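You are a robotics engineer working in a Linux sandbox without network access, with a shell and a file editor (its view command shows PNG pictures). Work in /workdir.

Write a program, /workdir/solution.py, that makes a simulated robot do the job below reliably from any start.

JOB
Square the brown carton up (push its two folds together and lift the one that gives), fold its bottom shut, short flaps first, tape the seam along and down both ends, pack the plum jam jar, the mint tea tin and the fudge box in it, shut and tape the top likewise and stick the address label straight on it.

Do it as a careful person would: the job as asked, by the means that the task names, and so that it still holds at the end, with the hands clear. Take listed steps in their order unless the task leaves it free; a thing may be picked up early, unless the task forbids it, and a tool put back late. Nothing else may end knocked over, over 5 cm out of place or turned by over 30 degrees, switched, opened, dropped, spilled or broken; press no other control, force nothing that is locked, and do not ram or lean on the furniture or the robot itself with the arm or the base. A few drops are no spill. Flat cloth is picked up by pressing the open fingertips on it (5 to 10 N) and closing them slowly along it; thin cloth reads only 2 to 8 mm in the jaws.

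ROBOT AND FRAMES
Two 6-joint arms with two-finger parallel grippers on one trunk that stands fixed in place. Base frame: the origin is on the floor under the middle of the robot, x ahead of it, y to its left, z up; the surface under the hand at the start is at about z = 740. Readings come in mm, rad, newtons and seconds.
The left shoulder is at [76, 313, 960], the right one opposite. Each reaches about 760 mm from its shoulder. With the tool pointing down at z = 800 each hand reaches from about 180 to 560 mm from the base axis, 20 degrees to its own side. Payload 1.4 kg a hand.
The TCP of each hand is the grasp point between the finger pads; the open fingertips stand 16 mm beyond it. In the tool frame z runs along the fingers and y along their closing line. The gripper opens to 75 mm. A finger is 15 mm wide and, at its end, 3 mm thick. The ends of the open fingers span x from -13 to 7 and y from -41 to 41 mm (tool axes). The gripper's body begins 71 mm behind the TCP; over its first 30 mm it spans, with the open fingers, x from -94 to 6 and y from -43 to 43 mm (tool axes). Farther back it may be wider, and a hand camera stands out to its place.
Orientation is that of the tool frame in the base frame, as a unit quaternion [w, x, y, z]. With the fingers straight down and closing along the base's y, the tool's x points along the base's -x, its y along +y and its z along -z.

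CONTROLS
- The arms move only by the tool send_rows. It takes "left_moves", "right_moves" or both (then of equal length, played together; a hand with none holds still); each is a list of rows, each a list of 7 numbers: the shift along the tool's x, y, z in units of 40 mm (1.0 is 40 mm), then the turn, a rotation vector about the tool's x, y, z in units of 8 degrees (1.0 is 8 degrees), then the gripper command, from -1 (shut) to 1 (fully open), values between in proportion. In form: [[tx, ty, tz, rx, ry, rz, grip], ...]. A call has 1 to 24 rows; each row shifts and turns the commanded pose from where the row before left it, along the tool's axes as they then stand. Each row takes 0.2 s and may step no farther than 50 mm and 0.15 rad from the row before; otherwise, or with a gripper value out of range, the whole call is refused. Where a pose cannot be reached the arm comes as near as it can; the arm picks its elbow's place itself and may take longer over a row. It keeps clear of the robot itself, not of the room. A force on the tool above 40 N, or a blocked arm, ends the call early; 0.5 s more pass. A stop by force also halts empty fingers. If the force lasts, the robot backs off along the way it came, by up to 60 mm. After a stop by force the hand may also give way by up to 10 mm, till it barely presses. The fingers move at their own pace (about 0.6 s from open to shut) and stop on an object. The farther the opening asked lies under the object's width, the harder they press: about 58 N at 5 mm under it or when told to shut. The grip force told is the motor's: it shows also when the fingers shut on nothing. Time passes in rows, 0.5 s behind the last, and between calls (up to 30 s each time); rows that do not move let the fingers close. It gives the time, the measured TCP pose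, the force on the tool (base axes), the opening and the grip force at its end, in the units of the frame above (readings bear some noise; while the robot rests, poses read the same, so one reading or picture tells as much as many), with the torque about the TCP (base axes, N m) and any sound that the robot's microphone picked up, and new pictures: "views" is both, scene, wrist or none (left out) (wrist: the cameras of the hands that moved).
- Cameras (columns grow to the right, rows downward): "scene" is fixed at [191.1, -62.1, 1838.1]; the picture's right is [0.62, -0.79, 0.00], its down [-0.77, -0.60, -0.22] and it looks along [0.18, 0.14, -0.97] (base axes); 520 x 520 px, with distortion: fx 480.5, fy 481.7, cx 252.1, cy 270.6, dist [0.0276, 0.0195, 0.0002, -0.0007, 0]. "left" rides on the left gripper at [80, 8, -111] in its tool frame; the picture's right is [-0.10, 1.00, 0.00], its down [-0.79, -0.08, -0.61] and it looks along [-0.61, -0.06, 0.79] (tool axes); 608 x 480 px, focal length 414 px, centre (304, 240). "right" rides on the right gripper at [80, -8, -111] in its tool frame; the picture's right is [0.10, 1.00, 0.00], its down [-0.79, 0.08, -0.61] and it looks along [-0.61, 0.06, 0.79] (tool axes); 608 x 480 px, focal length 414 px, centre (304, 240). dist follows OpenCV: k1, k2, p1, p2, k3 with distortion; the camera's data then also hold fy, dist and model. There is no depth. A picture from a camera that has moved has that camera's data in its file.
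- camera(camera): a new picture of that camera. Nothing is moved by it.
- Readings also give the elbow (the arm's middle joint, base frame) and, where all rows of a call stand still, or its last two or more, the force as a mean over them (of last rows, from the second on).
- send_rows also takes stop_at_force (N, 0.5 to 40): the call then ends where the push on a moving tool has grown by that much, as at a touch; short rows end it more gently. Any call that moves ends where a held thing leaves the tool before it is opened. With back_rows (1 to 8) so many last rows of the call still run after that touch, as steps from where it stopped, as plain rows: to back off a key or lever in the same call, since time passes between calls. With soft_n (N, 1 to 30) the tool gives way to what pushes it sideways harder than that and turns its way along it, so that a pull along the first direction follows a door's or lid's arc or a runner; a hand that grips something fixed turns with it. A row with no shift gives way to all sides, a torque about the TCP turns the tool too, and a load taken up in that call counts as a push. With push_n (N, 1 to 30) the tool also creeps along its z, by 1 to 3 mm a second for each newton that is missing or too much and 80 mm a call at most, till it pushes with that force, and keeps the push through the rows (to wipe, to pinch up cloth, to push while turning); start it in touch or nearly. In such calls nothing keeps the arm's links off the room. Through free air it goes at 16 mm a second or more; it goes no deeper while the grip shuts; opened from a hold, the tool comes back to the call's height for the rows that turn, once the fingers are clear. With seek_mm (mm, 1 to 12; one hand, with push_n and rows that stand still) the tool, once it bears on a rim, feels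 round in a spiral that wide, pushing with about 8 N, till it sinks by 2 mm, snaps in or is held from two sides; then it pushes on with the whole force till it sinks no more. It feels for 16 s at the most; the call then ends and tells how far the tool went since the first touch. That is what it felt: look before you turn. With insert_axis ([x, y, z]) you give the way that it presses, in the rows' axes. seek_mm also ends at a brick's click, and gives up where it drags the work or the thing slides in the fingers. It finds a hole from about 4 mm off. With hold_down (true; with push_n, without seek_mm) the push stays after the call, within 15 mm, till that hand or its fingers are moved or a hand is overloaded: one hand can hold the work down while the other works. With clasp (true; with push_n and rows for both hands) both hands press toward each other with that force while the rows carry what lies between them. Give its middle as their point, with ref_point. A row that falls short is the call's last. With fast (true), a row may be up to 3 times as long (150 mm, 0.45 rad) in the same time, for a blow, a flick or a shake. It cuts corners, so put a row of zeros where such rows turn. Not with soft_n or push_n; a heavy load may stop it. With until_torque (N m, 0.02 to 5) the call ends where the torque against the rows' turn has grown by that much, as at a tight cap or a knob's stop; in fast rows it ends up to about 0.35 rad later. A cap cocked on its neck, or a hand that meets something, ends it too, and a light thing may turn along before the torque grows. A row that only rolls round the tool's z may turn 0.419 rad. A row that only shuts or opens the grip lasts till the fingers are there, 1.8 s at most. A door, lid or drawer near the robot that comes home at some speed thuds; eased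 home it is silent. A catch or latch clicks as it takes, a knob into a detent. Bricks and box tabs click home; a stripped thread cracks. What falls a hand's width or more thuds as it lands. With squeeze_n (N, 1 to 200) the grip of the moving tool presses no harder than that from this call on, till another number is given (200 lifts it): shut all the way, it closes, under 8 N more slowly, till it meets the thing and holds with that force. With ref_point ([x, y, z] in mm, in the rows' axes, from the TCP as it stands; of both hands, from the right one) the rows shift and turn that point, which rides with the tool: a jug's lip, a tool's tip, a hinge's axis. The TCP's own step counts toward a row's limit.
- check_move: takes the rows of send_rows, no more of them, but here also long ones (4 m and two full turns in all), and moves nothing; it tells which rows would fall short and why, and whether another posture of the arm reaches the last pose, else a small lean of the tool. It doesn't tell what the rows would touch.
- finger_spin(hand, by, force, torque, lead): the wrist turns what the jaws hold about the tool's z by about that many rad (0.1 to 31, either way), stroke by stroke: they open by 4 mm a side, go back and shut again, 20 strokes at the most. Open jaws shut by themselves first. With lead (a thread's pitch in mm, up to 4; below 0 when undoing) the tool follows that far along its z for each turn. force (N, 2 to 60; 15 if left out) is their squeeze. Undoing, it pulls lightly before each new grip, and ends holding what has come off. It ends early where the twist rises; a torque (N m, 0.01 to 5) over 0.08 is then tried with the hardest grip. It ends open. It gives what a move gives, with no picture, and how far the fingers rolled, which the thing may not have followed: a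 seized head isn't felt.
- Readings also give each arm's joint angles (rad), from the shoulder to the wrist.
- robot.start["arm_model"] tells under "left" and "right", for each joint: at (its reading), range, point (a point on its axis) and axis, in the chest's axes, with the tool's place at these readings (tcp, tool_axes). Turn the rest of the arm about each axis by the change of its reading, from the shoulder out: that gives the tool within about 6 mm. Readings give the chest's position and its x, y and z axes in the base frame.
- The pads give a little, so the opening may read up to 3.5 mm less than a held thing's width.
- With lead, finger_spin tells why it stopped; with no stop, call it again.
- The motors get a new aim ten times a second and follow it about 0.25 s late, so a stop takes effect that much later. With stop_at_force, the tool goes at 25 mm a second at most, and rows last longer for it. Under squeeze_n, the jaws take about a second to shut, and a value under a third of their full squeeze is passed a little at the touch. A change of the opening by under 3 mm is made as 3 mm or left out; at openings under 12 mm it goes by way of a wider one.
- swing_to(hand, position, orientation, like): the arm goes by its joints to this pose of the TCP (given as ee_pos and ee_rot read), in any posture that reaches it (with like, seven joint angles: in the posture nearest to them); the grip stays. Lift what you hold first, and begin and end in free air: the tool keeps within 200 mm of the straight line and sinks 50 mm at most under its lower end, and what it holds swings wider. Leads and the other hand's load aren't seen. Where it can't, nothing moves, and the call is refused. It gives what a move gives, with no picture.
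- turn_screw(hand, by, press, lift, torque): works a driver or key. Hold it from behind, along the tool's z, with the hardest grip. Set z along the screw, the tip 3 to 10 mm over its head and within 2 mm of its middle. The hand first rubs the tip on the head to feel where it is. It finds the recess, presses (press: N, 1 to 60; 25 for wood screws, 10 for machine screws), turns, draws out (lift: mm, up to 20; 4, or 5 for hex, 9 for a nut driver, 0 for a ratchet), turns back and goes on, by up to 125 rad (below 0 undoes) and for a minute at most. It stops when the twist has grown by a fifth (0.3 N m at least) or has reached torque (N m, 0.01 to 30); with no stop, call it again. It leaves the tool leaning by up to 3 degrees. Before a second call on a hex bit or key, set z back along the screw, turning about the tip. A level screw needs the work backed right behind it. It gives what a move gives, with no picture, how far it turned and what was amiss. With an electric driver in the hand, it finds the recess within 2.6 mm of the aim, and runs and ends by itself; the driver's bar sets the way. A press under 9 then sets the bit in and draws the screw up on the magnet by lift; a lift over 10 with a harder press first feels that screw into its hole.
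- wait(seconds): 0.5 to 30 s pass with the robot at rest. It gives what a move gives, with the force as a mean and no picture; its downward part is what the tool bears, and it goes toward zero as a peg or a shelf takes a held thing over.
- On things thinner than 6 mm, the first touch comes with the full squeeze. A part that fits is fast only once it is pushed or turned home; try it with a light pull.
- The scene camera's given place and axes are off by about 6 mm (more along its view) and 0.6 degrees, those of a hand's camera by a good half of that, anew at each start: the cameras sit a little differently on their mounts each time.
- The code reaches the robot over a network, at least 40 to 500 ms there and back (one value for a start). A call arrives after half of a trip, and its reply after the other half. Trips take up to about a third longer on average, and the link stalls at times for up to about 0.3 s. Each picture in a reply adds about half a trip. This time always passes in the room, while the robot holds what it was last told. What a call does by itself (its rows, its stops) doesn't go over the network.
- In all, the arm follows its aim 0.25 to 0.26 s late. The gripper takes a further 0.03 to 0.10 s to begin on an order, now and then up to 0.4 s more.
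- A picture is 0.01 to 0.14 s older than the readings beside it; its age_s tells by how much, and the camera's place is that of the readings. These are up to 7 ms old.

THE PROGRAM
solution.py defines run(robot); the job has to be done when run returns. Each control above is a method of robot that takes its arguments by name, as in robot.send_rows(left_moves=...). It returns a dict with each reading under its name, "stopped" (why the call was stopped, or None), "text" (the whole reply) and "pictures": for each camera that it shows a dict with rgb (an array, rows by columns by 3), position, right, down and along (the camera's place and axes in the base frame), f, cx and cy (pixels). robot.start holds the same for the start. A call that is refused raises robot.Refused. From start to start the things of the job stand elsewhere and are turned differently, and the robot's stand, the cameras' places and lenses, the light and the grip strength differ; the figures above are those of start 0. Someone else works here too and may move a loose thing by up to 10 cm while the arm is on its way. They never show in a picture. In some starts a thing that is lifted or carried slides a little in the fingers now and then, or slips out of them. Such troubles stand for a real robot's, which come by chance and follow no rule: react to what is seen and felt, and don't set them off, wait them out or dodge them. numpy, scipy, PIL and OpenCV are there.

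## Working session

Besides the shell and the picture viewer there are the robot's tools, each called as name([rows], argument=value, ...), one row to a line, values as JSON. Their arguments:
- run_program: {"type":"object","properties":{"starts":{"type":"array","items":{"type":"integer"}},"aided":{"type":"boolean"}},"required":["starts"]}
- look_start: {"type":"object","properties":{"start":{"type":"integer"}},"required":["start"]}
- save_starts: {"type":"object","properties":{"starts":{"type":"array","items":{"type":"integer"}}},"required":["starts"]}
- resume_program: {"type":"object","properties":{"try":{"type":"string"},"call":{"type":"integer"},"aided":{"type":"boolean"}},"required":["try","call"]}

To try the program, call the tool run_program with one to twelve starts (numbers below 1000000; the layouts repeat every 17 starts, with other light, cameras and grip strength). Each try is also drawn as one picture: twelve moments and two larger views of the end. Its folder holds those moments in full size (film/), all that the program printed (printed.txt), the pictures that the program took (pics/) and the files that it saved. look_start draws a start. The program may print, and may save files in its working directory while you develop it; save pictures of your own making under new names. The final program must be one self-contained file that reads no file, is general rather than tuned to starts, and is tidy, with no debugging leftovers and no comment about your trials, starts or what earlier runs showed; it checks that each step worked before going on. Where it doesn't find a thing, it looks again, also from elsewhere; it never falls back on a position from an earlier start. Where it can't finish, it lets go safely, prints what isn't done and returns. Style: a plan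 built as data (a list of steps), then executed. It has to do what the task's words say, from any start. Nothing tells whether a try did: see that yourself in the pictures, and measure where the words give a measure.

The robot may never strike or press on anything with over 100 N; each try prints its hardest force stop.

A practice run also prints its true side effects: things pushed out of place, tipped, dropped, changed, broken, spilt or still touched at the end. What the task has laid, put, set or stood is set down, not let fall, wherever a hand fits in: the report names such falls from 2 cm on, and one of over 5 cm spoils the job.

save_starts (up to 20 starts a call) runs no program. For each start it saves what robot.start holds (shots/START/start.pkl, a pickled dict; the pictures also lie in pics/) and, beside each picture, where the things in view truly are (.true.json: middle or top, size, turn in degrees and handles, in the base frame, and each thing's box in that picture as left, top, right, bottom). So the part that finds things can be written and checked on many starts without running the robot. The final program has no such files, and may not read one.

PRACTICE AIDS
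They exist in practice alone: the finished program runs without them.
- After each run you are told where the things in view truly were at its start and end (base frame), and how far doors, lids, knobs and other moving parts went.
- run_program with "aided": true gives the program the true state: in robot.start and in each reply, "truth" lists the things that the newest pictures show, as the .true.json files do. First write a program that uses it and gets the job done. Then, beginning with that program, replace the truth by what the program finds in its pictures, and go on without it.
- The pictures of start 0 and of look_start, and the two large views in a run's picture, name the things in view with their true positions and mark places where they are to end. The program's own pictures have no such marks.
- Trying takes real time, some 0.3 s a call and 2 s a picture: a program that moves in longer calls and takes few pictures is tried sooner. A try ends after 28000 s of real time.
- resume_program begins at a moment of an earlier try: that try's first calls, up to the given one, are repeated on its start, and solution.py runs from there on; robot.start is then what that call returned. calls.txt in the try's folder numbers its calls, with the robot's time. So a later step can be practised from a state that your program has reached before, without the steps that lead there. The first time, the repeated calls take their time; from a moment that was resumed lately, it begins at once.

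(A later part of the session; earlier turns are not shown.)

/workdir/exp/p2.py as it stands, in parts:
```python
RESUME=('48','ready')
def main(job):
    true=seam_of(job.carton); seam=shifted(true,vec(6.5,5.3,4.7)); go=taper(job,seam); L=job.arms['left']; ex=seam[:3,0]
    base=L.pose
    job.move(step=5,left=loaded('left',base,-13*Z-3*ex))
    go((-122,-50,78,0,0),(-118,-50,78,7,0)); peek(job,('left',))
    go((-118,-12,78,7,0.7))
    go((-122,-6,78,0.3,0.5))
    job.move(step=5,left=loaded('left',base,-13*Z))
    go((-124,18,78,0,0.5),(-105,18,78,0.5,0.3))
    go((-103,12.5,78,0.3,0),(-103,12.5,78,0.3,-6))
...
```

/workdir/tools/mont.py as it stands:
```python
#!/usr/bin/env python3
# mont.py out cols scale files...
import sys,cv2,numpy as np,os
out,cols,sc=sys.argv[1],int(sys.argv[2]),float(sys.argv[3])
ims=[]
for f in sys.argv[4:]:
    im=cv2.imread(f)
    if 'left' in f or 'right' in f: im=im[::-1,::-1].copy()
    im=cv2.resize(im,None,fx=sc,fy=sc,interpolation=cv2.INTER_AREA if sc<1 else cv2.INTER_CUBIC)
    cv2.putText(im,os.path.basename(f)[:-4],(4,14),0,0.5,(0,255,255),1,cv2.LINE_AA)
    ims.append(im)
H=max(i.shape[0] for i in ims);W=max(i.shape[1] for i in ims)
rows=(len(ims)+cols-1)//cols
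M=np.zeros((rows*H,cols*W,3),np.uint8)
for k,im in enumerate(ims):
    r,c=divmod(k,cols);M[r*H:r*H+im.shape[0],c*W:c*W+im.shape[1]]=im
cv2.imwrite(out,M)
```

resume_program(try="029_start10", call=124, aided=true)

```text
start 10: the program ran to its end; ended at 481 s after 129 calls; force stops 0; side effects: pk carton back bottom is still touched; pk carton front bottom is still touched; pk gun is still touched; picture: runs/051_start10/film.png
truly, at the start (base frame, mm): brown carton middle [449.0, 54.0, 742.0], turned -93.0 degrees; plum jam jar middle [568.0, 406.0, 778.0], turned -66.0 degrees; brown carton inside top [404.0, 57.0, 818.0], turned -93.0 degrees; mint tea tin middle [611.0, 310.0, 779.0], turned -66.0 degrees; fudge box middle [513.0, 320.0, 764.0], turned -64.0 degrees; address label middle [485.0, -311.0, 815.0], turned -96.0 degrees; brown carton back bottom flap middle [352.0, -91.0, 751.0], turned to 0.0 degrees (shut 90.0, open 0.0); brown carton back wall middle [441.0, -95.0, 751.0], turned to 178.0 degrees (shut 90.0, open 0.0); brown carton front bottom flap middle [360.0, 59.0, 742.0], turned to 0.0 degrees (shut 90.0, open 0.0); brown carton left bottom flap middle [366.0, 94.0, 748.0], turned to 0.0 degrees (shut 90.0, open 0.0); brown carton left wall middle [451.0, 89.0, 748.0], turned to 2.0 degrees (shut 90.0, open 0.0); brown carton back top flap middle [530.0, -100.0, 751.0], turned to 0.0 degrees (shut 90.0, open 0.0); brown carton front top flap middle [538.0, 50.0, 742.0], turned to 0.0 degrees (shut 90.0, open 0.0); brown carton left top flap middle [536.0, 85.0, 748.0], turned to 0.0 degrees (shut 90.0, open 0.0); label feeder middle [511.0, -314.0, 777.0], turned -96.0 degrees
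truly, at the end (base frame, mm): brown carton middle [426.0, -54.0, 866.0], turned -19.0 degrees; plum jam jar middle [568.0, 406.0, 778.0], turned -66.0 degrees; brown carton inside top [452.0, 19.0, 911.0], turned -19.0 degrees; mint tea tin middle [611.0, 310.0, 779.0], turned -66.0 degrees; fudge box middle [513.0, 320.0, 764.0], turned -64.0 degrees; address label middle [485.0, -311.0, 815.0], turned -96.0 degrees; brown carton left bottom flap middle [382.0, 43.0, 913.0], turned to 90.0 degrees (shut 90.0, open 0.0); brown carton left wall middle [346.0, 56.0, 866.0], turned to 89.9 degrees (shut 90.0, open 0.0); blue tape gun middle [611.0, -42.0, 1019.0], turned -15.0 degrees; brown carton front bottom flap middle [439.0, -18.0, 917.0], turned to 90.3 degrees (shut 90.0, open 0.0); brown carton back bottom flap middle [464.0, 55.0, 917.0], turned to 90.3 degrees (shut 90.0, open 0.0); brown carton back wall middle [477.0, 91.0, 866.0], turned to 90.1 degrees (shut 90.0, open 0.0); brown carton left top flap middle [347.0, 55.0, 782.0], turned to 1.3 degrees (shut 90.0, open 0.0); brown carton right bottom flap middle [521.0, -6.0, 913.0], turned to 90.0 degrees (shut 90.0, open 0.0); brown carton right wall middle [557.0, -18.0, 866.0], turned to 89.9 degrees (shut 90.0, open 0.0); carton leaflet middle [867.0, -123.0, 873.0], turned -87.0 degrees
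truly, parts that move: brown carton back bottom flap turns from 90 (shut) to 0 (open) degrees: 0 at the start, -16.1 to 90.3 on the way, 90.3 at the end; brown carton back wall turns from 90 (shut) to 0 (open) degrees: 178 at the start, 45 to 178 on the way, 90.1 at the end; brown carton front bottom flap turns from 90 (shut) to 0 (open) degrees: 0 at the start, -9.2 to 90.3 on the way, 90.3 at the end; brown carton left bottom flap turns from 90 (shut) to 0 (open) degrees: 0 at the start, 0 to 163.7 on the way, 90 at the end; brown carton left wall turns from 90 (shut) to 0 (open) degrees: 2 at the start, 2 to 135 on the way, 89.9 at the end; brown carton back top flap turns from 90 (shut) to 0 (open) degrees: 0 at the start, -0.2 to 2.3 on the way, 1.6 at the end; brown carton front top flap turns from 90 (shut) to 0 (open) degrees: 0 at the start, -1.8 to 5.4 on the way, 1.5 at the end; brown carton left top flap turns from 90 (shut) to 0 (open) degrees: 0 at the start, 0 to 1.7 on the way, 1.3 at the end
```

```bash
cd /workdir && cat $(tools/last)/out.txt
```

```text
   140 T [424.4  16.6 866.4] z [ -0.  -0. 100.] x [ 94. -33.   0.] sh 83.1 fl [ 0  0 -2  1  0  0  0  1]
== mark up call 140 t 289.1 real 316
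   reached 40
   fl 40 sh 83.1 box [-0.9 -0.2] toe [-8.8 65.9] F [-0.8 -0.7 -7.6] tilt 0.0 legs [0.7 0.8] w 29.8 0.0
   fl 95 sh 87.5 box [-4.  17.8] toe [-5.6 27.3] F [-0.4  0.7 -6.9] tilt 0.0 legs [-0.9  2.1] w 29.8 0.1
   153 T [441.7   7.5 866.4] z [ -0.   0. 100.] x [ 93. -36.   0.] sh 86.6 fl [-1  0 -2 47  0  0  1  1]
== mark flap3 call 153 t 311.0 real 339
   fl 116 sh 87.5 box [0.5 0.5] toe [38.6 -4.2] F [-0.4 -0.9 -2.9] tilt 0.0 legs [-0.1  0.8] w 63.6 0.9
  STOP 161 stopped in row 4 (left hand): the held thing left the tool; the commanded pose is now the measured one
   fl 164 sh 87.3 box [-1.3  4.9] toe [14.9 29.2] F [-0.  0. -0.] tilt 0.1 legs [-0.1  1. ] w 12.4 3.5
   fl 121 sh 87.4 box [-0.5  1.4] toe [41.3 -4.7] F [ 0.2 -0.2 -0.7] tilt 0.1 legs [-0.  1.] w 64.5 0.2
   168 T [441.   13.  866.4] z [ -0.   0. 100.] x [ 95. -31.   0.] sh 87.4 fl [-1  0 -2 96  0  0  1  1]
== mark crease3 call 168 t 331.6 real 359
   reached 36
   fl 36 sh 87.4 box [ 0.  -0.1] toe [-6.3 67.6] F [-0.2 -0.6 -7.1] tilt 0.1 legs [-0.  1.] w 29.6 0.1
   fl 106 sh 87.4 box [-0.7 -0.3] toe [-3.1 60.4] F [ 0.1 -0.7 -2.5] tilt 0.1 legs [0.3 0.8] w 29.8 0.1
   182 T [447.6  10.5 866.3] z [ -0.   0. 100.] x [ 95. -30.   0.] sh 87.4 fl [-1 54 -2 86  0  0  0  1]
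== mark flap1 call 182 t 355.5 real 385
   fl 99 sh 87.5 box [-0.2  0.7] toe [-4.  49.3] F [-1.   1.1 -2.5] tilt 0.1 legs [0.6 0.8] w 0.0 42.5
   reached 50
   fl 48 sh 87.5 box [0.8 1.1] toe [-9.4 62.4] F [ -1.4  -0.9 -10.2] tilt 0.1 legs [1.1 0.3] w 0.0 42.3
   fl 90 sh 87.4 box [0.6 4. ] toe [-1.4 55. ] F [ 0.7  0.5 -8. ] tilt 0.1 legs [ 5.4 -0.2] w 0.0 41.9
   203 T [446.5   7.5 866.2] z [  0.   0. 100.] x [ 95. -30.  -0.] sh 87.5 fl [-1 88 47 86  1  0  0  1]
== mark long1 call 203 t 398.3 real 439
   reached 56
   fl 50 sh 89.1 box [1.8 1.5] toe [-6.6 58.5] F [-1.6 -1.6 -8.9] tilt 0.1 legs [1.1 0.2] w 29.4 0.1
   fl 81 sh 89.5 box [ 2.8 16.3] toe [-1.6 53.2] F [ -2.   -2.6 -10.8] tilt 0.4 legs [-1.8  0.2] w 29.2 0.0
   216 T [452.   17.5 866.2] z [  0.  -0. 100.] x [ 95. -32.  -0.] sh 89.5 fl [41 86 46 86  1  0  1  1]
== mark long2 call 216 t 422.1 real 467
spot [ 360. -531.   41.]
   gun {'centre': [422.0, -459.0, 769.0], 'yaw': 40.0, 'tilt': 0, 'foot_top_z': [740.0, 798.0], 'handles': [[362.0, -533.0, 769.0]]}
   236 h [ 363.9 -532.3  876.2] c [ 425.5 -460.1  876.2] r [ 566.4 -417.5  875.7] F [-1.4 -0.5  0.9] trim [ 0.   0.2 -0.2  0.1  0.1  0.1] W 5.4
   239 T [451.6  17.8 866.2] z [ -0.  -0. 100.] x [ 95. -32.  -0.] sh 89.5 fl [41 86 46 86  1  0  1  1]
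== mark gun call 239 t 456.7 real 502
# margins [0.66, 0.66, 0.67, 0.77, 0.76, 0.62, 0.6, 0.5] [122.8 124.  125.8 132.3 132.5 120.3 104.7  61.8]
# hold -0.6877957786972488 [90.6 -0.  16.9] [-50.   -0.  -86.6] [ 86.6  -0.  -50. ] 3.7985788235801397
   247 T [451.4  18.8 865.8] z [  0.  -0. 100.] x [ 94. -33.  -0.] sh 89.9 fl [90 90 90 90  1  0  1  1]
   247 l tip [367.8  43.4 923.7] e [ 26.9 -24.9  41.6] [-7.1 -8.4  0.1] F [  1.4  -0.  -13.1] w 29.8
== mark hold call 247 t 468.4 real 521
   252 h [ 580.8  -24.2 1109.8] c [ 614.9  -34.8 1021.9] r [589.6 -25.  877.2] F [-0.  -0.2 -0.3] trim [ 0.1 -0.4  0.8  1.1  0.3 -0.8] W 5.2
   gun {'centre': [611.0, -42.0, 1019.0], 'yaw': -15.0, 'tilt': 91, 'foot_top_z': [855.0, 1182.0], 'handles': [[576.0, -32.0, 1106.0]]}
== mark ready call 253 t 481.3 real 545
```

```bash
cd /workdir && sed -i "s/('48','ready')/('51','ready')/; s/vec(6.5,5.3,4.7)/vec(4.3,7.5,3.4)/" exp/p2.py && tools/b exp/p2.py 10
```

```text
resume 051_start10 call 253
# steady -0.3857974635835002 [-34.7  -3.6  13. ] [-21.5  60.9 -76.4] [  8.4 -76.8 -63.5] 5.188367455256662
```

resume_program(try="051_start10", call=253, aided=true)

```text
start 10: the program ran to its end; ended at 525 s after 21 calls; force stops 0; side effects: pk carton left is still touched; pk gun is still touched; picture: runs/052_start10/film.png
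truly, at the start (base frame, mm): brown carton middle [449.0, 54.0, 742.0], turned -93.0 degrees; plum jam jar middle [568.0, 406.0, 778.0], turned -66.0 degrees; brown carton inside top [404.0, 57.0, 818.0], turned -93.0 degrees; mint tea tin middle [611.0, 310.0, 779.0], turned -66.0 degrees; fudge box middle [513.0, 320.0, 764.0], turned -64.0 degrees; address label middle [485.0, -311.0, 815.0], turned -96.0 degrees; brown carton back bottom flap middle [352.0, -91.0, 751.0], turned to 0.0 degrees (shut 90.0, open 0.0); brown carton back wall middle [441.0, -95.0, 751.0], turned to 178.0 degrees (shut 90.0, open 0.0); brown carton front bottom flap middle [360.0, 59.0, 742.0], turned to 0.0 degrees (shut 90.0, open 0.0); brown carton left bottom flap middle [366.0, 94.0, 748.0], turned to 0.0 degrees (shut 90.0, open 0.0); brown carton left wall middle [451.0, 89.0, 748.0], turned to 2.0 degrees (shut 90.0, open 0.0); brown carton back top flap middle [530.0, -100.0, 751.0], turned to 0.0 degrees (shut 90.0, open 0.0); brown carton front top flap middle [538.0, 50.0, 742.0], turned to 0.0 degrees (shut 90.0, open 0.0); brown carton left top flap middle [536.0, 85.0, 748.0], turned to 0.0 degrees (shut 90.0, open 0.0); label feeder middle [511.0, -314.0, 777.0], turned -96.0 degrees
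truly, at the end (base frame, mm): plum jam jar middle [568.0, 406.0, 778.0], turned -66.0 degrees; brown carton inside top [278.0, 118.0, 917.0], turned -11.0 degrees; mint tea tin middle [611.0, 310.0, 779.0], turned -66.0 degrees; fudge box middle [513.0, 320.0, 764.0], turned -64.0 degrees; address label middle [485.0, -311.0, 815.0], turned -96.0 degrees; blue tape gun middle [310.0, 52.0, 1055.0], turned -25.0 degrees; brown carton right wall middle [392.0, 94.0, 889.0], turned to 89.8 degrees (shut 90.0, open 0.0); brown carton right top flap middle [403.0, 89.0, 805.0], turned to 0.0 degrees (shut 90.0, open 0.0); brown carton right bottom flap middle [349.0, 104.0, 930.0], turned to 89.7 degrees (shut 90.0, open 0.0); brown carton front bottom flap middle [269.0, 81.0, 925.0], turned to 89.9 degrees (shut 90.0, open 0.0); brown carton back bottom flap middle [285.0, 156.0, 922.0], turned to 89.8 degrees (shut 90.0, open 0.0); brown carton left bottom flap middle [206.0, 132.0, 909.0], turned to 89.7 degrees (shut 90.0, open 0.0); gift tray middle [554.0, 339.0, 746.0], turned -66.0 degrees; label feeder middle [511.0, -314.0, 777.0], turned -96.0 degrees; carton leaflet middle [867.0, -123.0, 873.0], turned -87.0 degrees
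truly, parts that move: brown carton back bottom flap turns from 90 (shut) to 0 (open) degrees: 0 at the start, -16.1 to 90.3 on the way, 89.8 at the end; brown carton back wall turns from 90 (shut) to 0 (open) degrees: 178 at the start, 87.5 to 178 on the way, 90.2 at the end; brown carton front bottom flap turns from 90 (shut) to 0 (open) degrees: 0 at the start, -9.2 to 90.3 on the way, 89.9 at the end; brown carton left bottom flap turns from 90 (shut) to 0 (open) degrees: 0 at the start, 0 to 163.7 on the way, 89.7 at the end; brown carton left wall turns from 90 (shut) to 0 (open) degrees: 2 at the start, 2 to 92.5 on the way, 89.8 at the end; brown carton back top flap turns from 90 (shut) to 0 (open) degrees: 0 at the start, -0.2 to 10.3 on the way, 1.1 at the end; brown carton front top flap turns from 90 (shut) to 0 (open) degrees: 0 at the start, -1.8 to 5.4 on the way, 1.3 at the end; brown carton left top flap turns from 90 (shut) to 0 (open) degrees: 0 at the start, 0 to 1.4 on the way, 1.1 at the end
```

```bash
cd /workdir && cat $(tools/last)/out.txt; python3 tools/mont.py pics/m.png 3 0.85 $(ls $(tools/last)/pics/*left.png | tail -9)
```

```text
255 (-118, -50, 78, 7, 0) at [-107.2    2.2  -52.9] st 80 F [ 6.4 -0.2 -0. ]
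   256 T [451.4  18.8 865.8] z [  0.  -0. 100.] x [ 94. -33.  -0.] sh 89.9 fl [90 90 90 90  1  0  1  1]
  NOTE 257 heard: rip
257 (-118, -12, 78, 7, 0.7) at [-102.6    5.9  -20.4] st 81 F [ 6.4 -0.3  1.3]
258 (-122, -6, 78, 0.3, 0.5) at [-122.4    2.1    0.1] st 78 F [ 0.2 -1.  -0.6]
260 (-105, 18, 78, 0.5, 0.3) at [-99.4   0.8  19.5] st 78 F [ 0.3 -0.1  0.7]
  NOTE 261 heard: rip
261 (-103, 12.5, 78, 0.3, -6) at [-112.2   12.9   -3.6] st 77 F [ 2.1  0.2 -2.6]
262 (-50, 12.5, 78, 0.8, -6) at [-94.   22.7 -11.2] st 74 F [ 4.9 -0.5 -1.7]
   263 T [438.2  24.7 876.8] z [-10.   3.  99.] x [ 94. -33.  11.] sh 89.8 fl [90 90 90 90  1  0  2  1]
== mark top call 263 t 500.8 real 273
  NOTE 264 heard: snap
267 (95, 12.5, 42, 0.8, -6) at [ 68.4  38.4 -10. ] st 40 F [ 5.   0.4 -2.7]
   269 T [288.6 103.5 867. ] z [ -6.  -0. 100.] x [ 96. -28.   6.] sh 89.8 fl [89 89 89 89  1  0  1  1]
# steady -0.3857974635835002 [-34.7  -3.6  13. ] [-21.5  60.9 -76.4] [  8.4 -76.8 -63.5] 5.188367455256662
   273 T [288.3 103.5 867.1] z [ -6.  -0. 100.] x [ 96. -28.   6.] sh 89.8 fl [89 89 89 89  1  0  1  1]
== mark steady call 273 t 523.3 real 319
  NOTE 274 right hand out of reach, approached as far as the arm can: row 6 (row 6: the arm would meet the other arm; short by 4.0 mm and 0.017 rad)
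Traceback (most recent call last):
  File "solution.py", line 1611, in run
    try: main(job)
         ~~~~^^^^^
  File "solution.py", line 1708, in main
    go((100,12.5,42,0.8,-6),(105,12.5,42,0.5,0))
    ~~^^^^^^^^^^^^^^^^^^^^^^^^^^^^^^^^^^^^^^^^^^
  File "solution.py", line 1687, in go
    job.move(step=step,turn=4,hold=1,right=[aim(*k) for k in ks]); G=a.pose@inv(TAPING_GRASP)
    ~~~~~~~~^^^^^^^^^^^^^^^^^^^^^^^^^^^^^^^^^^^^^^^^^^^^^^^^^^^^^
  File "solution.py", line 565, in move
    raise Failed(reply["stopped"] or "the arm fell short of its way")
<run_path>.Failed: the arm fell short of its way
```

View /workdir/pics/m.png

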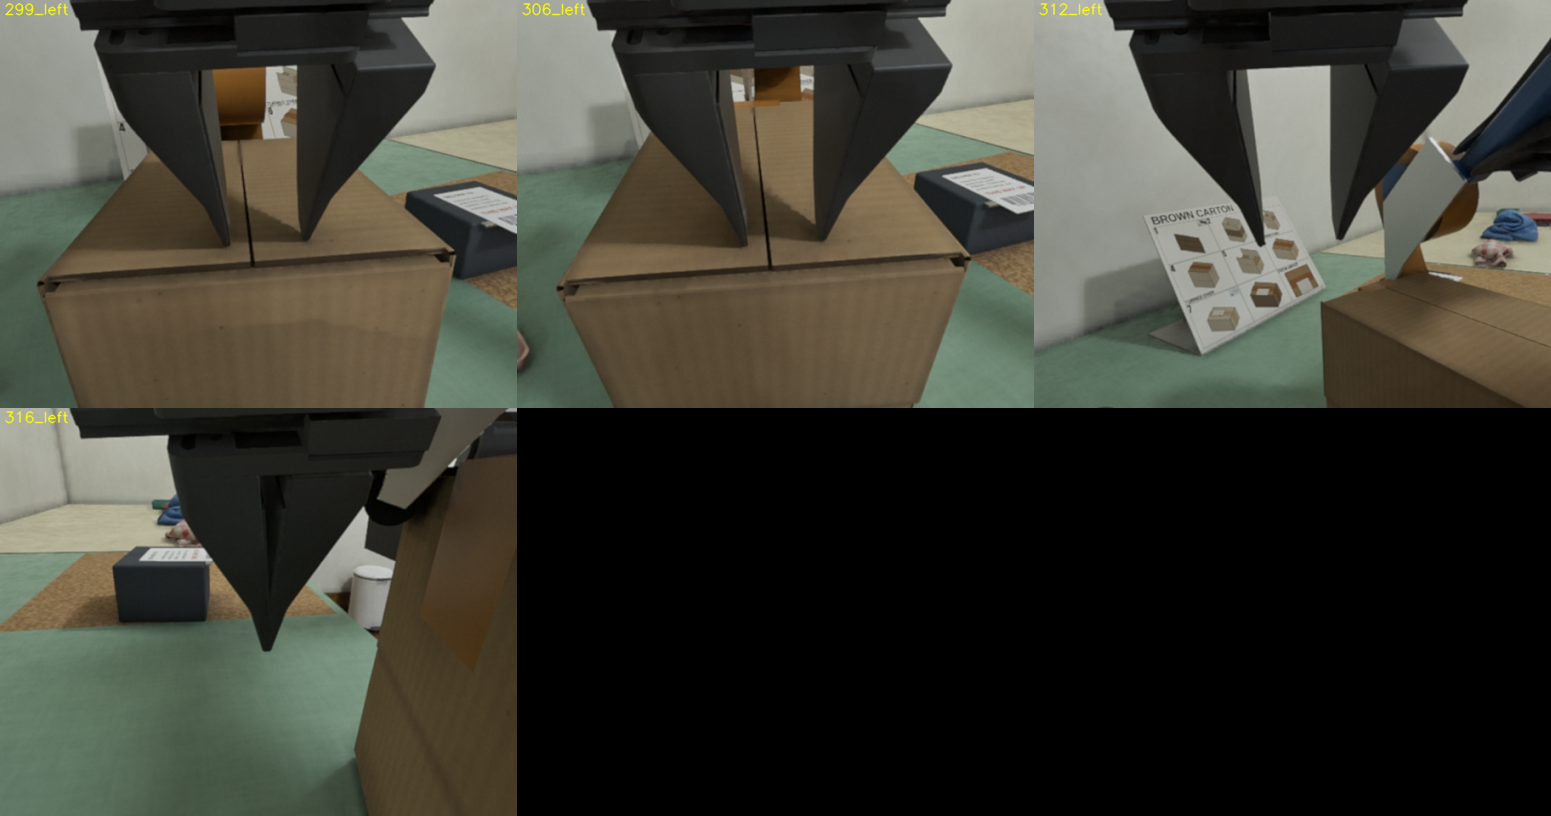

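```bash
cd /workdir && ls && wc -l src/*.py exp/*.py tools/* && cat src/ORDER
```

```text
__pycache__
exp
old
pics
runs
shots
solution.py
src
start0
tools
   310 src/arm.py
   166 src/body.py
   119 src/calib.py
    55 src/cam.py
    47 src/carton.py
    82 src/fit.py
   180 src/flaps.py
    80 src/gun.py
   212 src/kin.py
   159 src/square.py
    35 src/survey.py
    57 src/tape.py
    45 src/turn.py
    63 exp/aid.py
   121 exp/base.py
    25 exp/c1.py
    72 exp/dev.py
    65 exp/e1.py
    31 exp/e2.py
    20 exp/e3.py
    24 exp/e4.py
    16 exp/e5.py
    12 exp/e6.py
    25 exp/e7.py
    20 exp/e8.py
    17 exp/e9.py
     8 exp/f1.py
    13 exp/g1.py
    19 exp/g2.py
    21 exp/p1.py
    31 exp/p2.py
    32 exp/q1.py
    23 exp/q2.py
    21 exp/q3.py
    37 exp/q4.py
    35 exp/q5.py
    12 exp/q6.py
     6 exp/q7.py
     3 exp/s1.py
     9 exp/t1.py
     8 exp/t2.py
    12 exp/t3.py
     7 exp/tapeaid.py
     2 tools/b
    54 tools/ba.py
     4 tools/build.sh
    24 tools/calcheck.py
    27 tools/common.py
    18 tools/crop.py
    34 tools/dry
     2 tools/last
    17 tools/mont.py
    18 tools/ortho.py
    14 tools/rel.py
     5 tools/sub.py
    10 tools/tips.py
    73 tools/truth.pkl
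  2657 total
src/kin.py src/cam.py src/body.py src/arm.py src/calib.py src/fit.py src/carton.py src/survey.py src/square.py
src/gun.py
src/turn.py
src/flaps.py
src/tape.py
```

```bash
cd /workdir && cat src/tape.py exp/tapeaid.py exp/p2.py
```

```text
# ---------------------------------------------------------------- taping

END = LONG / 2 + BOARD
ROLLER_IN_HAND = apply(inv(TAPING_GRASP), ROLLER)
TAB = 45.0


def seam_of(carton):
    """The frame on the shut flaps whose x runs along the seam, the way the tape is drawn."""
    T = carton.T @ pose((HALF_DEPTH[0] + BOARD) * Z)
    return T if abs(wrap(bearing(T[:3, 0]) - 160)) < 90 else T @ turned(rz(180))


def track(s):
    """The roller's middle and the outward normal at s along the tape, counted from the middle of the top."""
    corner = np.pi / 2 * ROLLER_RADIUS
    bend = np.clip((abs(s) - END) / corner, 0, 1) * 90 * np.sign(s)
    normal = np.stack([sin(bend), 0 * bend, cos(bend)], -1)
    return np.stack([np.clip(s, -END, END), 0 * s, -np.maximum(abs(s) - END - corner, 0)], -1) + ROLLER_RADIUS * normal, normal


def taping_poses(seam, s, steep, off=0.0):
    middle, normal = track(np.asarray(s, float))
    middle = middle + np.asarray(off)[..., None] * normal
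    return gun_at(seam, middle[..., 0], middle[..., 2], steep) @ TAPING_GRASP


def pressing_gun(seam, s, steep, force):
    return [loaded("right", T, -f * seam[:3, :3] @ n, ROLLER_IN_HAND)
            for T, n, f in zip(taping_poses(seam, s, steep), track(np.asarray(s, float))[1], force + 0 * s)]


def plan_hold_shut(job, carton, others):
    """The left hand's way down onto both long flaps, a fingertip on each."""
    seam = seam_of(carton)
    along, lean, tilt, side = grid(range(30, 81, 10), range(-40, 61, 10), (-8, 0, 8), (0, 180))
    R = seam[:3, :3] @ rx(tilt) @ ry(lean) @ rz(side) @ FINGERS_DOWN
    spots = apply(seam, along[:, None] * X)
    paths = shifted(touch_at(spots, Z, R)[:, None], np.outer((110, 62, 0), Z))
    cost = abs(tilt) / 16 + np.maximum(give("left", paths[:, 2], Z) - 4, 0) / 3 + along / 150
    return job.best("left", paths, 66, cost, want=25, other=others, but=("carton",))


def hold_shut(job, path):
    job.travel("left", path[0], 72)
    job.ease(left=path[1])
    job.move(step=7, hold=1, opening=30, ramp=True, left=loaded("left", path[2], -12 * Z))


def plan_steady(job, carton, others):
    """The left hand's way down onto the taped top, behind the gun."""
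    along, n = grid(range(-80, 21, 20), range(len(ATTITUDES)))
    R = ATTITUDES[n.astype(int)]
    paths = shifted(touch_at(apply(seam_of(carton), along[:, None] * X), Z, R)[:, None], np.outer((45, 0), Z))
    cost = np.maximum(give("left", paths[:, 1], Z) - 5, 0) / 2 + along / 300 + 0.3
    return job.best("left", paths, 0, cost, want=25, other=others, touching=("carton",))
def taper(job,seam):
    a=job.arms['right']
    def aim(x,z,st,fx,fz,y=0): return loaded('right',shifted(gun_at(seam,x,z,st),y*seam[:3,1])@TAPING_GRASP,seam[:3,:3]@vec(fx,0,fz),ROLLER_IN_HAND)
    def go(*ks,step=7):
        job.move(step=step,turn=4,hold=1,right=[aim(*k) for k in ks]); G=a.pose@inv(TAPING_GRASP)
        print(job.robot.n,ks[-1],'at',apply(inv(seam),apply(G,ROLLER)),'st %.0f'%np.degrees(np.arctan2(-G[2,0],G[2,1])),'F',a.effort(ROLLER_IN_HAND)@seam[:3,:3])
    return go
RESUME=('51','ready')
def main(job):
    true=seam_of(job.carton); seam=shifted(true,vec(4.3,7.5,3.4)); go=taper(job,seam); L=job.arms['left']; ex=seam[:3,0]
    base=L.pose
    job.move(step=5,left=loaded('left',base,-13*Z-3*ex))
    go((-122,-50,78,0,0),(-118,-50,78,7,0)); peek(job,('left',))
    go((-118,-12,78,7,0.7))
    go((-122,-6,78,0.3,0.5))
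    job.move(step=5,left=loaded('left',base,-13*Z))
    go((-124,18,78,0,0.5),(-105,18,78,0.5,0.3))
    go((-103,12.5,78,0.3,0),(-103,12.5,78,0.3,-6))
    go((-50,12.5,78,0.8,-6)); peek(job,('left',)); mark(job,'top')
    job.move(step=10,left=shifted(base,50*Z)); job.park('left')
    go((20,12.5,60,0.8,-6),(95,12.5,42,0.8,-6)); peek(job,('left','scene'))
    P=np.array([gun_at(seam,*k)@TAPING_GRASP for k in ((95,12.5,42),(135,15,42),(126,-45,42),(126,-45,65))])
    others=body('right',ik('right',P),22,job.arms['right'].load).reshape(-1,4)
    job.worth=0; path=plan_steady(job,job.carton,others); print('# steady',job.worth,apply(inv(seam),path[1,:3,3]),path[1,:3,2]@seam[:3,:3]*100,path[1,:3,0]@seam[:3,:3]*100,give('left',path[1],Z))
    job.travel('left',path[0],0); job.move(step=8,hold=1,left=[path[1],loaded('left',path[1],-13*Z)]); peek(job,('left','scene')); mark(job,'steady')
    go((100,12.5,42,0.8,-6),(105,12.5,42,0.5,0))
    go((132,16,42,0.5,0),(132,-12,42,0,-0.5))
    job.move(step=5,left=loaded('left',path[1],-13*Z+3*ex))
    go((122,-14,42,-6,-0.3))
    go((122,-50,42,-6,-0.8)); peek(job,('left','scene')); mark(job,'down')
    go((122,-50,55,-6,-0.5))
    go((122,-50,68,-6,-0.5))
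    go((126,-55,68,0,-0.5)); job.move(step=5,left=loaded('left',path[1],-13*Z))
    go((160,-55,68,0,0)); peek(job,('left','scene')); mark(job,'cut')
    job.move(step=10,left=path[0])
    if not DRY_():
        job.park('left'); job.travel('right',gun_at(seam,0,150,70)@TAPING_GRASP); job.park('right'); after(job,None)
        job.look_at('left',apply(seam,(100,0,-20)),230,bearing(-ex),35); job.look_at('left',apply(seam,(-80,0,0)),250,-70,75)
```

```bash
cd /workdir && cat src/arm.py
```

```text
# ---------------------------------------------------------------- moving the arms

FRICTION_LAG = np.radians([0.25, 0.55, 0.54, 0.45, 0.42, 0.32])
ROWS_PER_CALL = 24
CAMERA_PLACE = vec(80, 0, -111)
SIGHT_ANGLE = 21.0
PARKED = vec(-0.42, -0.41, 2.02, 1.15, 0.81, -1.05)
UNLOADED = 0.0, np.zeros(3)


class Arm:
    """One arm. Its aim and pose are true ones; its command is in terms of the motors' readings."""

    def __init__(self, hand, reply):
        self.hand = hand
        self.offset = np.zeros(6)
        self.mount = np.eye(4)
        self.trim = np.zeros(6)
        self.opening = OPEN
        self.holds, self.load, self.weight = False, NOTHING, UNLOADED
        self.read(reply)
        self.halt()

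    def read(self, reply):
        self.reading = np.array(reply[self.hand + "_joint angles"])[[0, 1, 3, 4, 5, 6]]
        self.width = reply[self.hand + "_grip_width"]

    def halt(self):
        """After a stop the command is about where the arm stands."""
        self.command, self.aim, self.unsure = fk(self.hand, self.reading), self.pose, True
        self.heading = np.zeros(6)

    def recalibrate(self, offset, mount, shift):
        aim, command = ik(self.hand, self.aim) - self.offset, ik(self.hand, self.command)
        self.offset, self.mount, BASE_SHIFT[self.hand] = offset, mount, shift
        self.aim, self.command = fk(self.hand, aim + offset), fk(self.hand, command)

    @property
    def q(self):
        return self.reading + self.offset

    @property
    def pose(self):
        return fk(self.hand, self.q)

    @property
    def tip(self):
        return apply(self.pose, TIP)

    def balls(self):
        return body(self.hand, self.q, self.width, self.load)

    def effort(self, point=TIP):
        """The force that the arm exerts at a point of the tool, from how far it trails its aim."""
        arms = np.array([torques(self.hand, self.q, f, apply(self.pose, point)) for f in np.eye(3)]).T
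        weight = 1 / (STIFFNESS * FRICTION_LAG)
        lag = ik(self.hand, self.aim) - self.q
        return np.linalg.lstsq(arms * weight[:, None], lag * STIFFNESS * weight, rcond=None)[0]

    def weigh(self):
        weight, middle = self.weight
        self.weight = weight + np.clip(self.effort(middle)[2], -weight / 2, weight / 2), middle

    def learn(self, share):
        """In free air, take a share of what the joints fall short into the coming commands."""
        short = ik(self.hand, self.aim) - self.q
        if np.abs(short).max() < 0.06:
            self.trim = np.clip(self.trim + share * short, -0.06, 0.06)

    def rows(self, aims, openings):
        """The rows that lead through the aims, leaning against the joints' friction."""
        rows = []
        for T, self.opening in zip(aims, openings):
            q = ik(self.hand, T)
            self.heading = np.clip(self.heading + (q - ik(self.hand, self.aim)) / 0.0015, -1, 1)
            sag = torques(self.hand, q, self.weight[0] * Z, apply(T, self.weight[1])) / STIFFNESS
            order = q - self.offset + self.heading * FRICTION_LAG + self.trim + sag
            command = fk(self.hand, np.clip(order, LOW + 0.01, HIGH - 0.01))
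            command = blend(self.command, command, 1 / max(*(gap(self.command, command) / vec(49, 8.5)), 1))
            D = inv(self.command) @ command
            rows.append([*(D[:3, 3] / 40).tolist(), *(rotvec(D[:3, :3]) / 8).tolist(), 2 * self.opening / OPEN - 1])
            self.command, self.aim = command, T
        return rows


class Body:
    """Both arms, the cameras, and what is known to stand in the way."""

    def __init__(self, robot):
        self.robot = robot
        self.arms = {h: Arm(h, robot.start) for h in HANDS}
        self.things = {"table": [TABLETOP]}
        self.rng = np.random.default_rng(0)
        self.worth = 0.0

    def call(self, name, **args):
        reply = getattr(self.robot, name)(**args)
        if "left_joint angles" in reply:
            for arm in self.arms.values():
                arm.read(reply)
        return reply

    def shapes(self, but=()):
        return [CHEST] + [s for name, parts in self.things.items() if name not in but for s in parts]

    def move(self, step=25.0, turn=6.0, hold=0, opening=None, ramp=False, squeeze=None, **paths):
        """Lead one hand or both straight through their poses; with ramp the opening changes in step with them."""
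        paths = {h: np.reshape(p, (-1, 4, 4)) for h, p in paths.items()}
        aims = {h: [self.arms[h].aim] for h in paths}
        for k in range(len(next(iter(paths.values())))):
            n = int(max(np.max(gap(aims[h][-1], paths[h][k]) / vec(step, turn)) for h in paths) - 1e-3) + 1
            for h in paths:
                aims[h] += [blend(aims[h][-1], paths[h][k], i / n) for i in range(1, n + 1)]
        openings = {}
        for h in paths:
            shares = np.minimum(np.arange(1, len(aims[h]) + hold) / (len(aims[h]) - 1 if ramp else 1), 1)
            openings[h] = self.arms[h].opening + shares * (0 if opening is None else opening - self.arms[h].opening)
            aims[h] = aims[h][1:] + aims[h][-1:] * hold
            if margin(ik(h, np.array(aims[h]))).min() < -0.1:
                raise Failed(f"the {h} arm cannot reach")
        extra = {"squeeze_n": squeeze} if squeeze else {}
        done = 0
        while done < len(aims[h]):
            rows = {h + "_moves": self.arms[h].rows(aims[h][done:done + ROWS_PER_CALL], openings[h][done:].tolist()) for h in paths}
            reply, played = self.call("send_rows", **rows, **extra), ROWS_PER_CALL
            if reply["stopped"] or opening is None and "out of reach" in reply["text"]:
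                for h in paths:
                    self.arms[h].halt()
                brushed = re.search(r"row (\d+).*left the tool", reply["stopped"] or "")
                if not brushed or any(self.arms[h].holds for h in paths):
                    raise Failed(reply["stopped"] or "the arm fell short of its way")
                played = int(brushed[1])
            done += played

    def grasp(self, hand, narrowest, widest, what, away, squeeze=200):
        """Shut the hand on a thing of a known width; having missed it, open and go away."""
        arm, opening = self.arms[hand], self.arms[hand].opening
        if not narrowest < self.grip(hand, 0, squeeze) < widest:
            self.release(hand, opening, away)
            raise Failed(f"the fingers missed {what}")
        arm.holds = True

    def grip(self, hand, opening, squeeze=200):
        self.move(opening=opening, squeeze=squeeze, hold=1, **{hand: self.arms[hand].aim})
        return self.arms[hand].width

    def release(self, hand, opening, *away):
        """Open the hand and withdraw it. Opening under load shifts the command, so it is set anew afterwards."""
        arm = self.arms[hand]
        arm.holds, arm.load, arm.weight = False, NOTHING, UNLOADED
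        self.move(hold=1, **{hand: arm.aim})
        self.grip(hand, opening)
        self.move(step=20, **{hand: away})
        self.swing(hand, ik(hand, arm.aim))

    def ease(self, **goals):
        """In free air, go in stages, each of which makes up for what the one before fell short."""
        starts = {h: self.arms[h].aim for h in goals}
        for share in (0.45, 0.75, 1):
            self.move(step=10, hold=1, **{h: blend(starts[h], T, share) for h, T in goals.items()})
            for h in goals:
                self.arms[h].learn(0.7)

    def swing(self, hand, q):
        """Go by the joints, which also makes the command exactly known."""
        arm = self.arms[hand]
        order = np.clip(q - arm.offset, LOW + 0.05, HIGH - 0.05)
        T = fk(hand, order)
        self.call("swing_to", hand=hand, position=(T[:3, 3] - BASE_SHIFT[hand]).tolist(),
                  like=np.insert(order, 2, 0).tolist(),
                  orientation=np.roll(Rotation.from_matrix(T[:3, :3]).as_quat(), 1).tolist())
        arm.command, arm.aim, arm.unsure = T, fk(hand, order + arm.offset), False

    def room(self, hand, q, opening, but=(), touching=(), holding=(), load=None, other=None, near=(), avoid=()):
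        """The clearance of postures from the things, the other arm and the shapes to avoid.

        The fingers may be holding some things, and their tips touching some things and the shapes in near.
        """
        balls = body(hand, q, opening, self.arms[hand].load if load is None else load)
        shapes = [*self.shapes((*but, *touching, *holding)), *avoid]
        if "arm" not in but:
            shapes.append(Balls((self.arms[OTHER[hand]].balls() if other is None else other) + vec(0, 0, 0, 8)))
        lean = balls[..., N_TIP:, :].copy()
        lean[..., :N_FINGER - N_TIP, 3] -= 9
        return np.min([clearance(balls, shapes),
                       clearance(lean, [*near, *(s for n in touching for s in self.things[n])]),
                       clearance(balls[..., N_FINGER:, :], [s for n in holding for s in self.things[n]])], 0)

    def travel(self, hand, T, opening=None, but=(), step=40.0):
        """Go to a pose by a free way."""
        arm = self.arms[hand]
        widths = {arm.width, arm.width if opening is None else opening}
        start = ik(hand, arm.aim)
        path = find_path(start, ik(hand, T),
                         lambda q: np.min([self.room(hand, q, w, but) for w in widths], 0) - 18, self.rng)
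        q = np.vstack([between(a, b, 0.02)[1:] for a, b in zip(path, path[1:])])
        poses, aims = fk(hand, q), [arm.aim]
        for A, B in zip(poses, poses[1:]):
            if np.max(gap(aims[-1], B) / vec(step, step / 6)) > 1:
                aims.append(A)
        self.move(step=42, turn=7, hold=1, opening=opening, **{hand: aims[1:] + [T]})
        if not arm.unsure:
            arm.learn(0.6)
        elif self.room(hand, arm.q, arm.width) > 15:
            self.swing(hand, ik(hand, T))

    def look(self, hand):
        """A picture of a hand's camera, placed where the camera truly is."""
        arm = self.arms[hand]
        view = View(self.call("camera", camera=hand)["pictures"][hand])
        view.hand, view.reading, view.opening = hand, arm.reading, arm.width
        view.held = inv(shifted(fk(hand, arm.reading), -BASE_SHIFT[hand])) @ view.T
        view.T = arm.pose @ view.held @ arm.mount
        view.covers = [Balls(self.arms[OTHER[hand]].balls() + vec(0, 0, 0, 5))]
        return view

    def choose(self, hand, paths, opening, cost=0.0, want=15.0, also=None, avoid=None, **how):
        """Of the paths (options by poses) the one that the arm does with most to spare, and its worth.

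        The worth is 0 less the cost where there is plenty of reach and room, and under -5 where either is lacking.
        For each pose, also may list shapes that only the fingertips are to touch, and avoid those that nothing is to.
        """
        q = ik(hand, paths)
        reach = margin(q).min(-1)
        hope = np.minimum(reach, 0.3) / 0.3 - 1 - cost - 10 * (reach < 0.09)
        order, best = np.argsort(-hope), (None, -5.01)
        for part in np.array_split(order, len(order) // 250 + 1):
            worth = hope[part]
            for k in np.argsort(np.arange(q.shape[1])[::-1] % 3, kind="stable"):
                part, worth = part[worth > best[1]], worth[worth > best[1]]
                if len(part):
                    room = self.room(hand, q[part, k], opening, near=also[k] if also else (), avoid=avoid[k] if avoid else (), **how)
                    worth = np.minimum(worth, hope[part] + 2 * np.minimum(room, want) / want - 2 - 5 * (room < 0))
            if len(part):
                best = max(best, (part[worth.argmax()], worth.max()), key=lambda option: option[1])
        return best

    def best(self, hand, paths, *args, **how):
        k, worth = self.choose(hand, paths, *args, **how)
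        if worth < -5:
            raise Failed(f"no room or reach for the {hand} hand")
        self.worth += worth
        return paths[k]

    def best_of(self, plan, options, enough=None):
        """Of the plans that can be made for the options (or of the first so many), the one with most to spare."""
        before, rated = self.worth, []
        for option in options:
            self.worth = before
            with contextlib.suppress(Failed):
                made = plan(*option)
                rated.append((self.worth, made))
            if len(rated) == enough:
                break
        if not rated:
            raise Failed("no room or reach for the hands")
        self.worth, made = max(rated, key=lambda option: option[0])
        return made

    def best_place(self, places, plan, enough=12):
        return self.best_of(lambda *place: (plan(vec(*place)), vec(*place)), places, enough)[1]

    def feel_down(self, **poses):
        """Set the fingertips down from above their poses; gives the poses at the height where they landed."""
        self.ease(**{h: shifted(T, 8 * Z) for h, T in poses.items()})
        self.move(step=4, hold=1, **{h: [T, loaded(h, shifted(T, -2 * Z), -2.5 * Z, TOE)] for h, T in poses.items()})
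        return {h: shifted(T, Z * (apply(self.arms[h].pose, TOE) - apply(T, TOE))) for h, T in poses.items()}

    def look_at(self, hand, target, distance, yaw=None, dip=55.0, roll=0.0, opening=OPEN, but=()):
        """A picture of the target from about that far, looking along yaw and down by dip."""
        if yaw is None:
            yaw = bearing(target - arm_base(hand))
        far, turn, tilt, twist = grid((0.85, 1, 1.2), range(-60, 61, 15), range(-24, 25, 12), range(-60, 61, 30))
        R = down(yaw + turn, 90 - dip - tilt, roll + twist) @ ry(SIGHT_ANGLE)
        sight = down(yaw + turn, 90 - dip - tilt)[:, :, 2]
        eye = target - sight * (distance * far)[:, None]
        poses = pose(eye - R @ CAMERA_PLACE, R)
        line = np.linspace(eye, target, 8, axis=1)[:, :-1]
        hidden = Balls(self.arms[OTHER[hand]].balls()).distance(np.concatenate([line, line[..., :1] * 0 + 50], -1)) < 0
        cost = np.abs(turn) / 90 + np.abs(tilt) / 50 + np.abs(twist) / 100 + 2 * np.abs(far - 1) + 2 * hidden
        T, = self.best(hand, poses[:, None], opening, cost, want=35, but=but)
        self.travel(hand, T, opening, but)
        return self.look(hand)

    def park(self, hand):
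        """Take a hand out of the way, to where its camera still sees the work."""
        self.travel(hand, fk(hand, PARKED))

    def reach(self, poses, opening):
        """Bring both hands to their poses, first the one whose way is free."""
        openings = opening if isinstance(opening, dict) else dict.fromkeys(poses, opening)
        try:
            for hand, T in poses.items():
                self.travel(hand, T, openings[hand])
        except Blocked:
            self.park(list(poses)[-1])
            for hand, T in poses.items():
                self.travel(hand, T, openings[hand])

    def need_room(self, boxes, spare, but=()):
        points = np.vstack([apply(b.T, LATTICE * b.half) for b in boxes])
        room = clearance(np.c_[points, np.zeros(len(points))], self.shapes(("table", "carton", *but)))
        if room < spare:
            raise Failed("no room for the carton")
        self.worth += min(room, 40) / 40 - 1

    def need_table(self, *points):
        if min(cv2.pointPolygonTest(self.table, (p[0], p[1]), True) for p in points) < 12:
            raise Failed("too near the table's edge")
```

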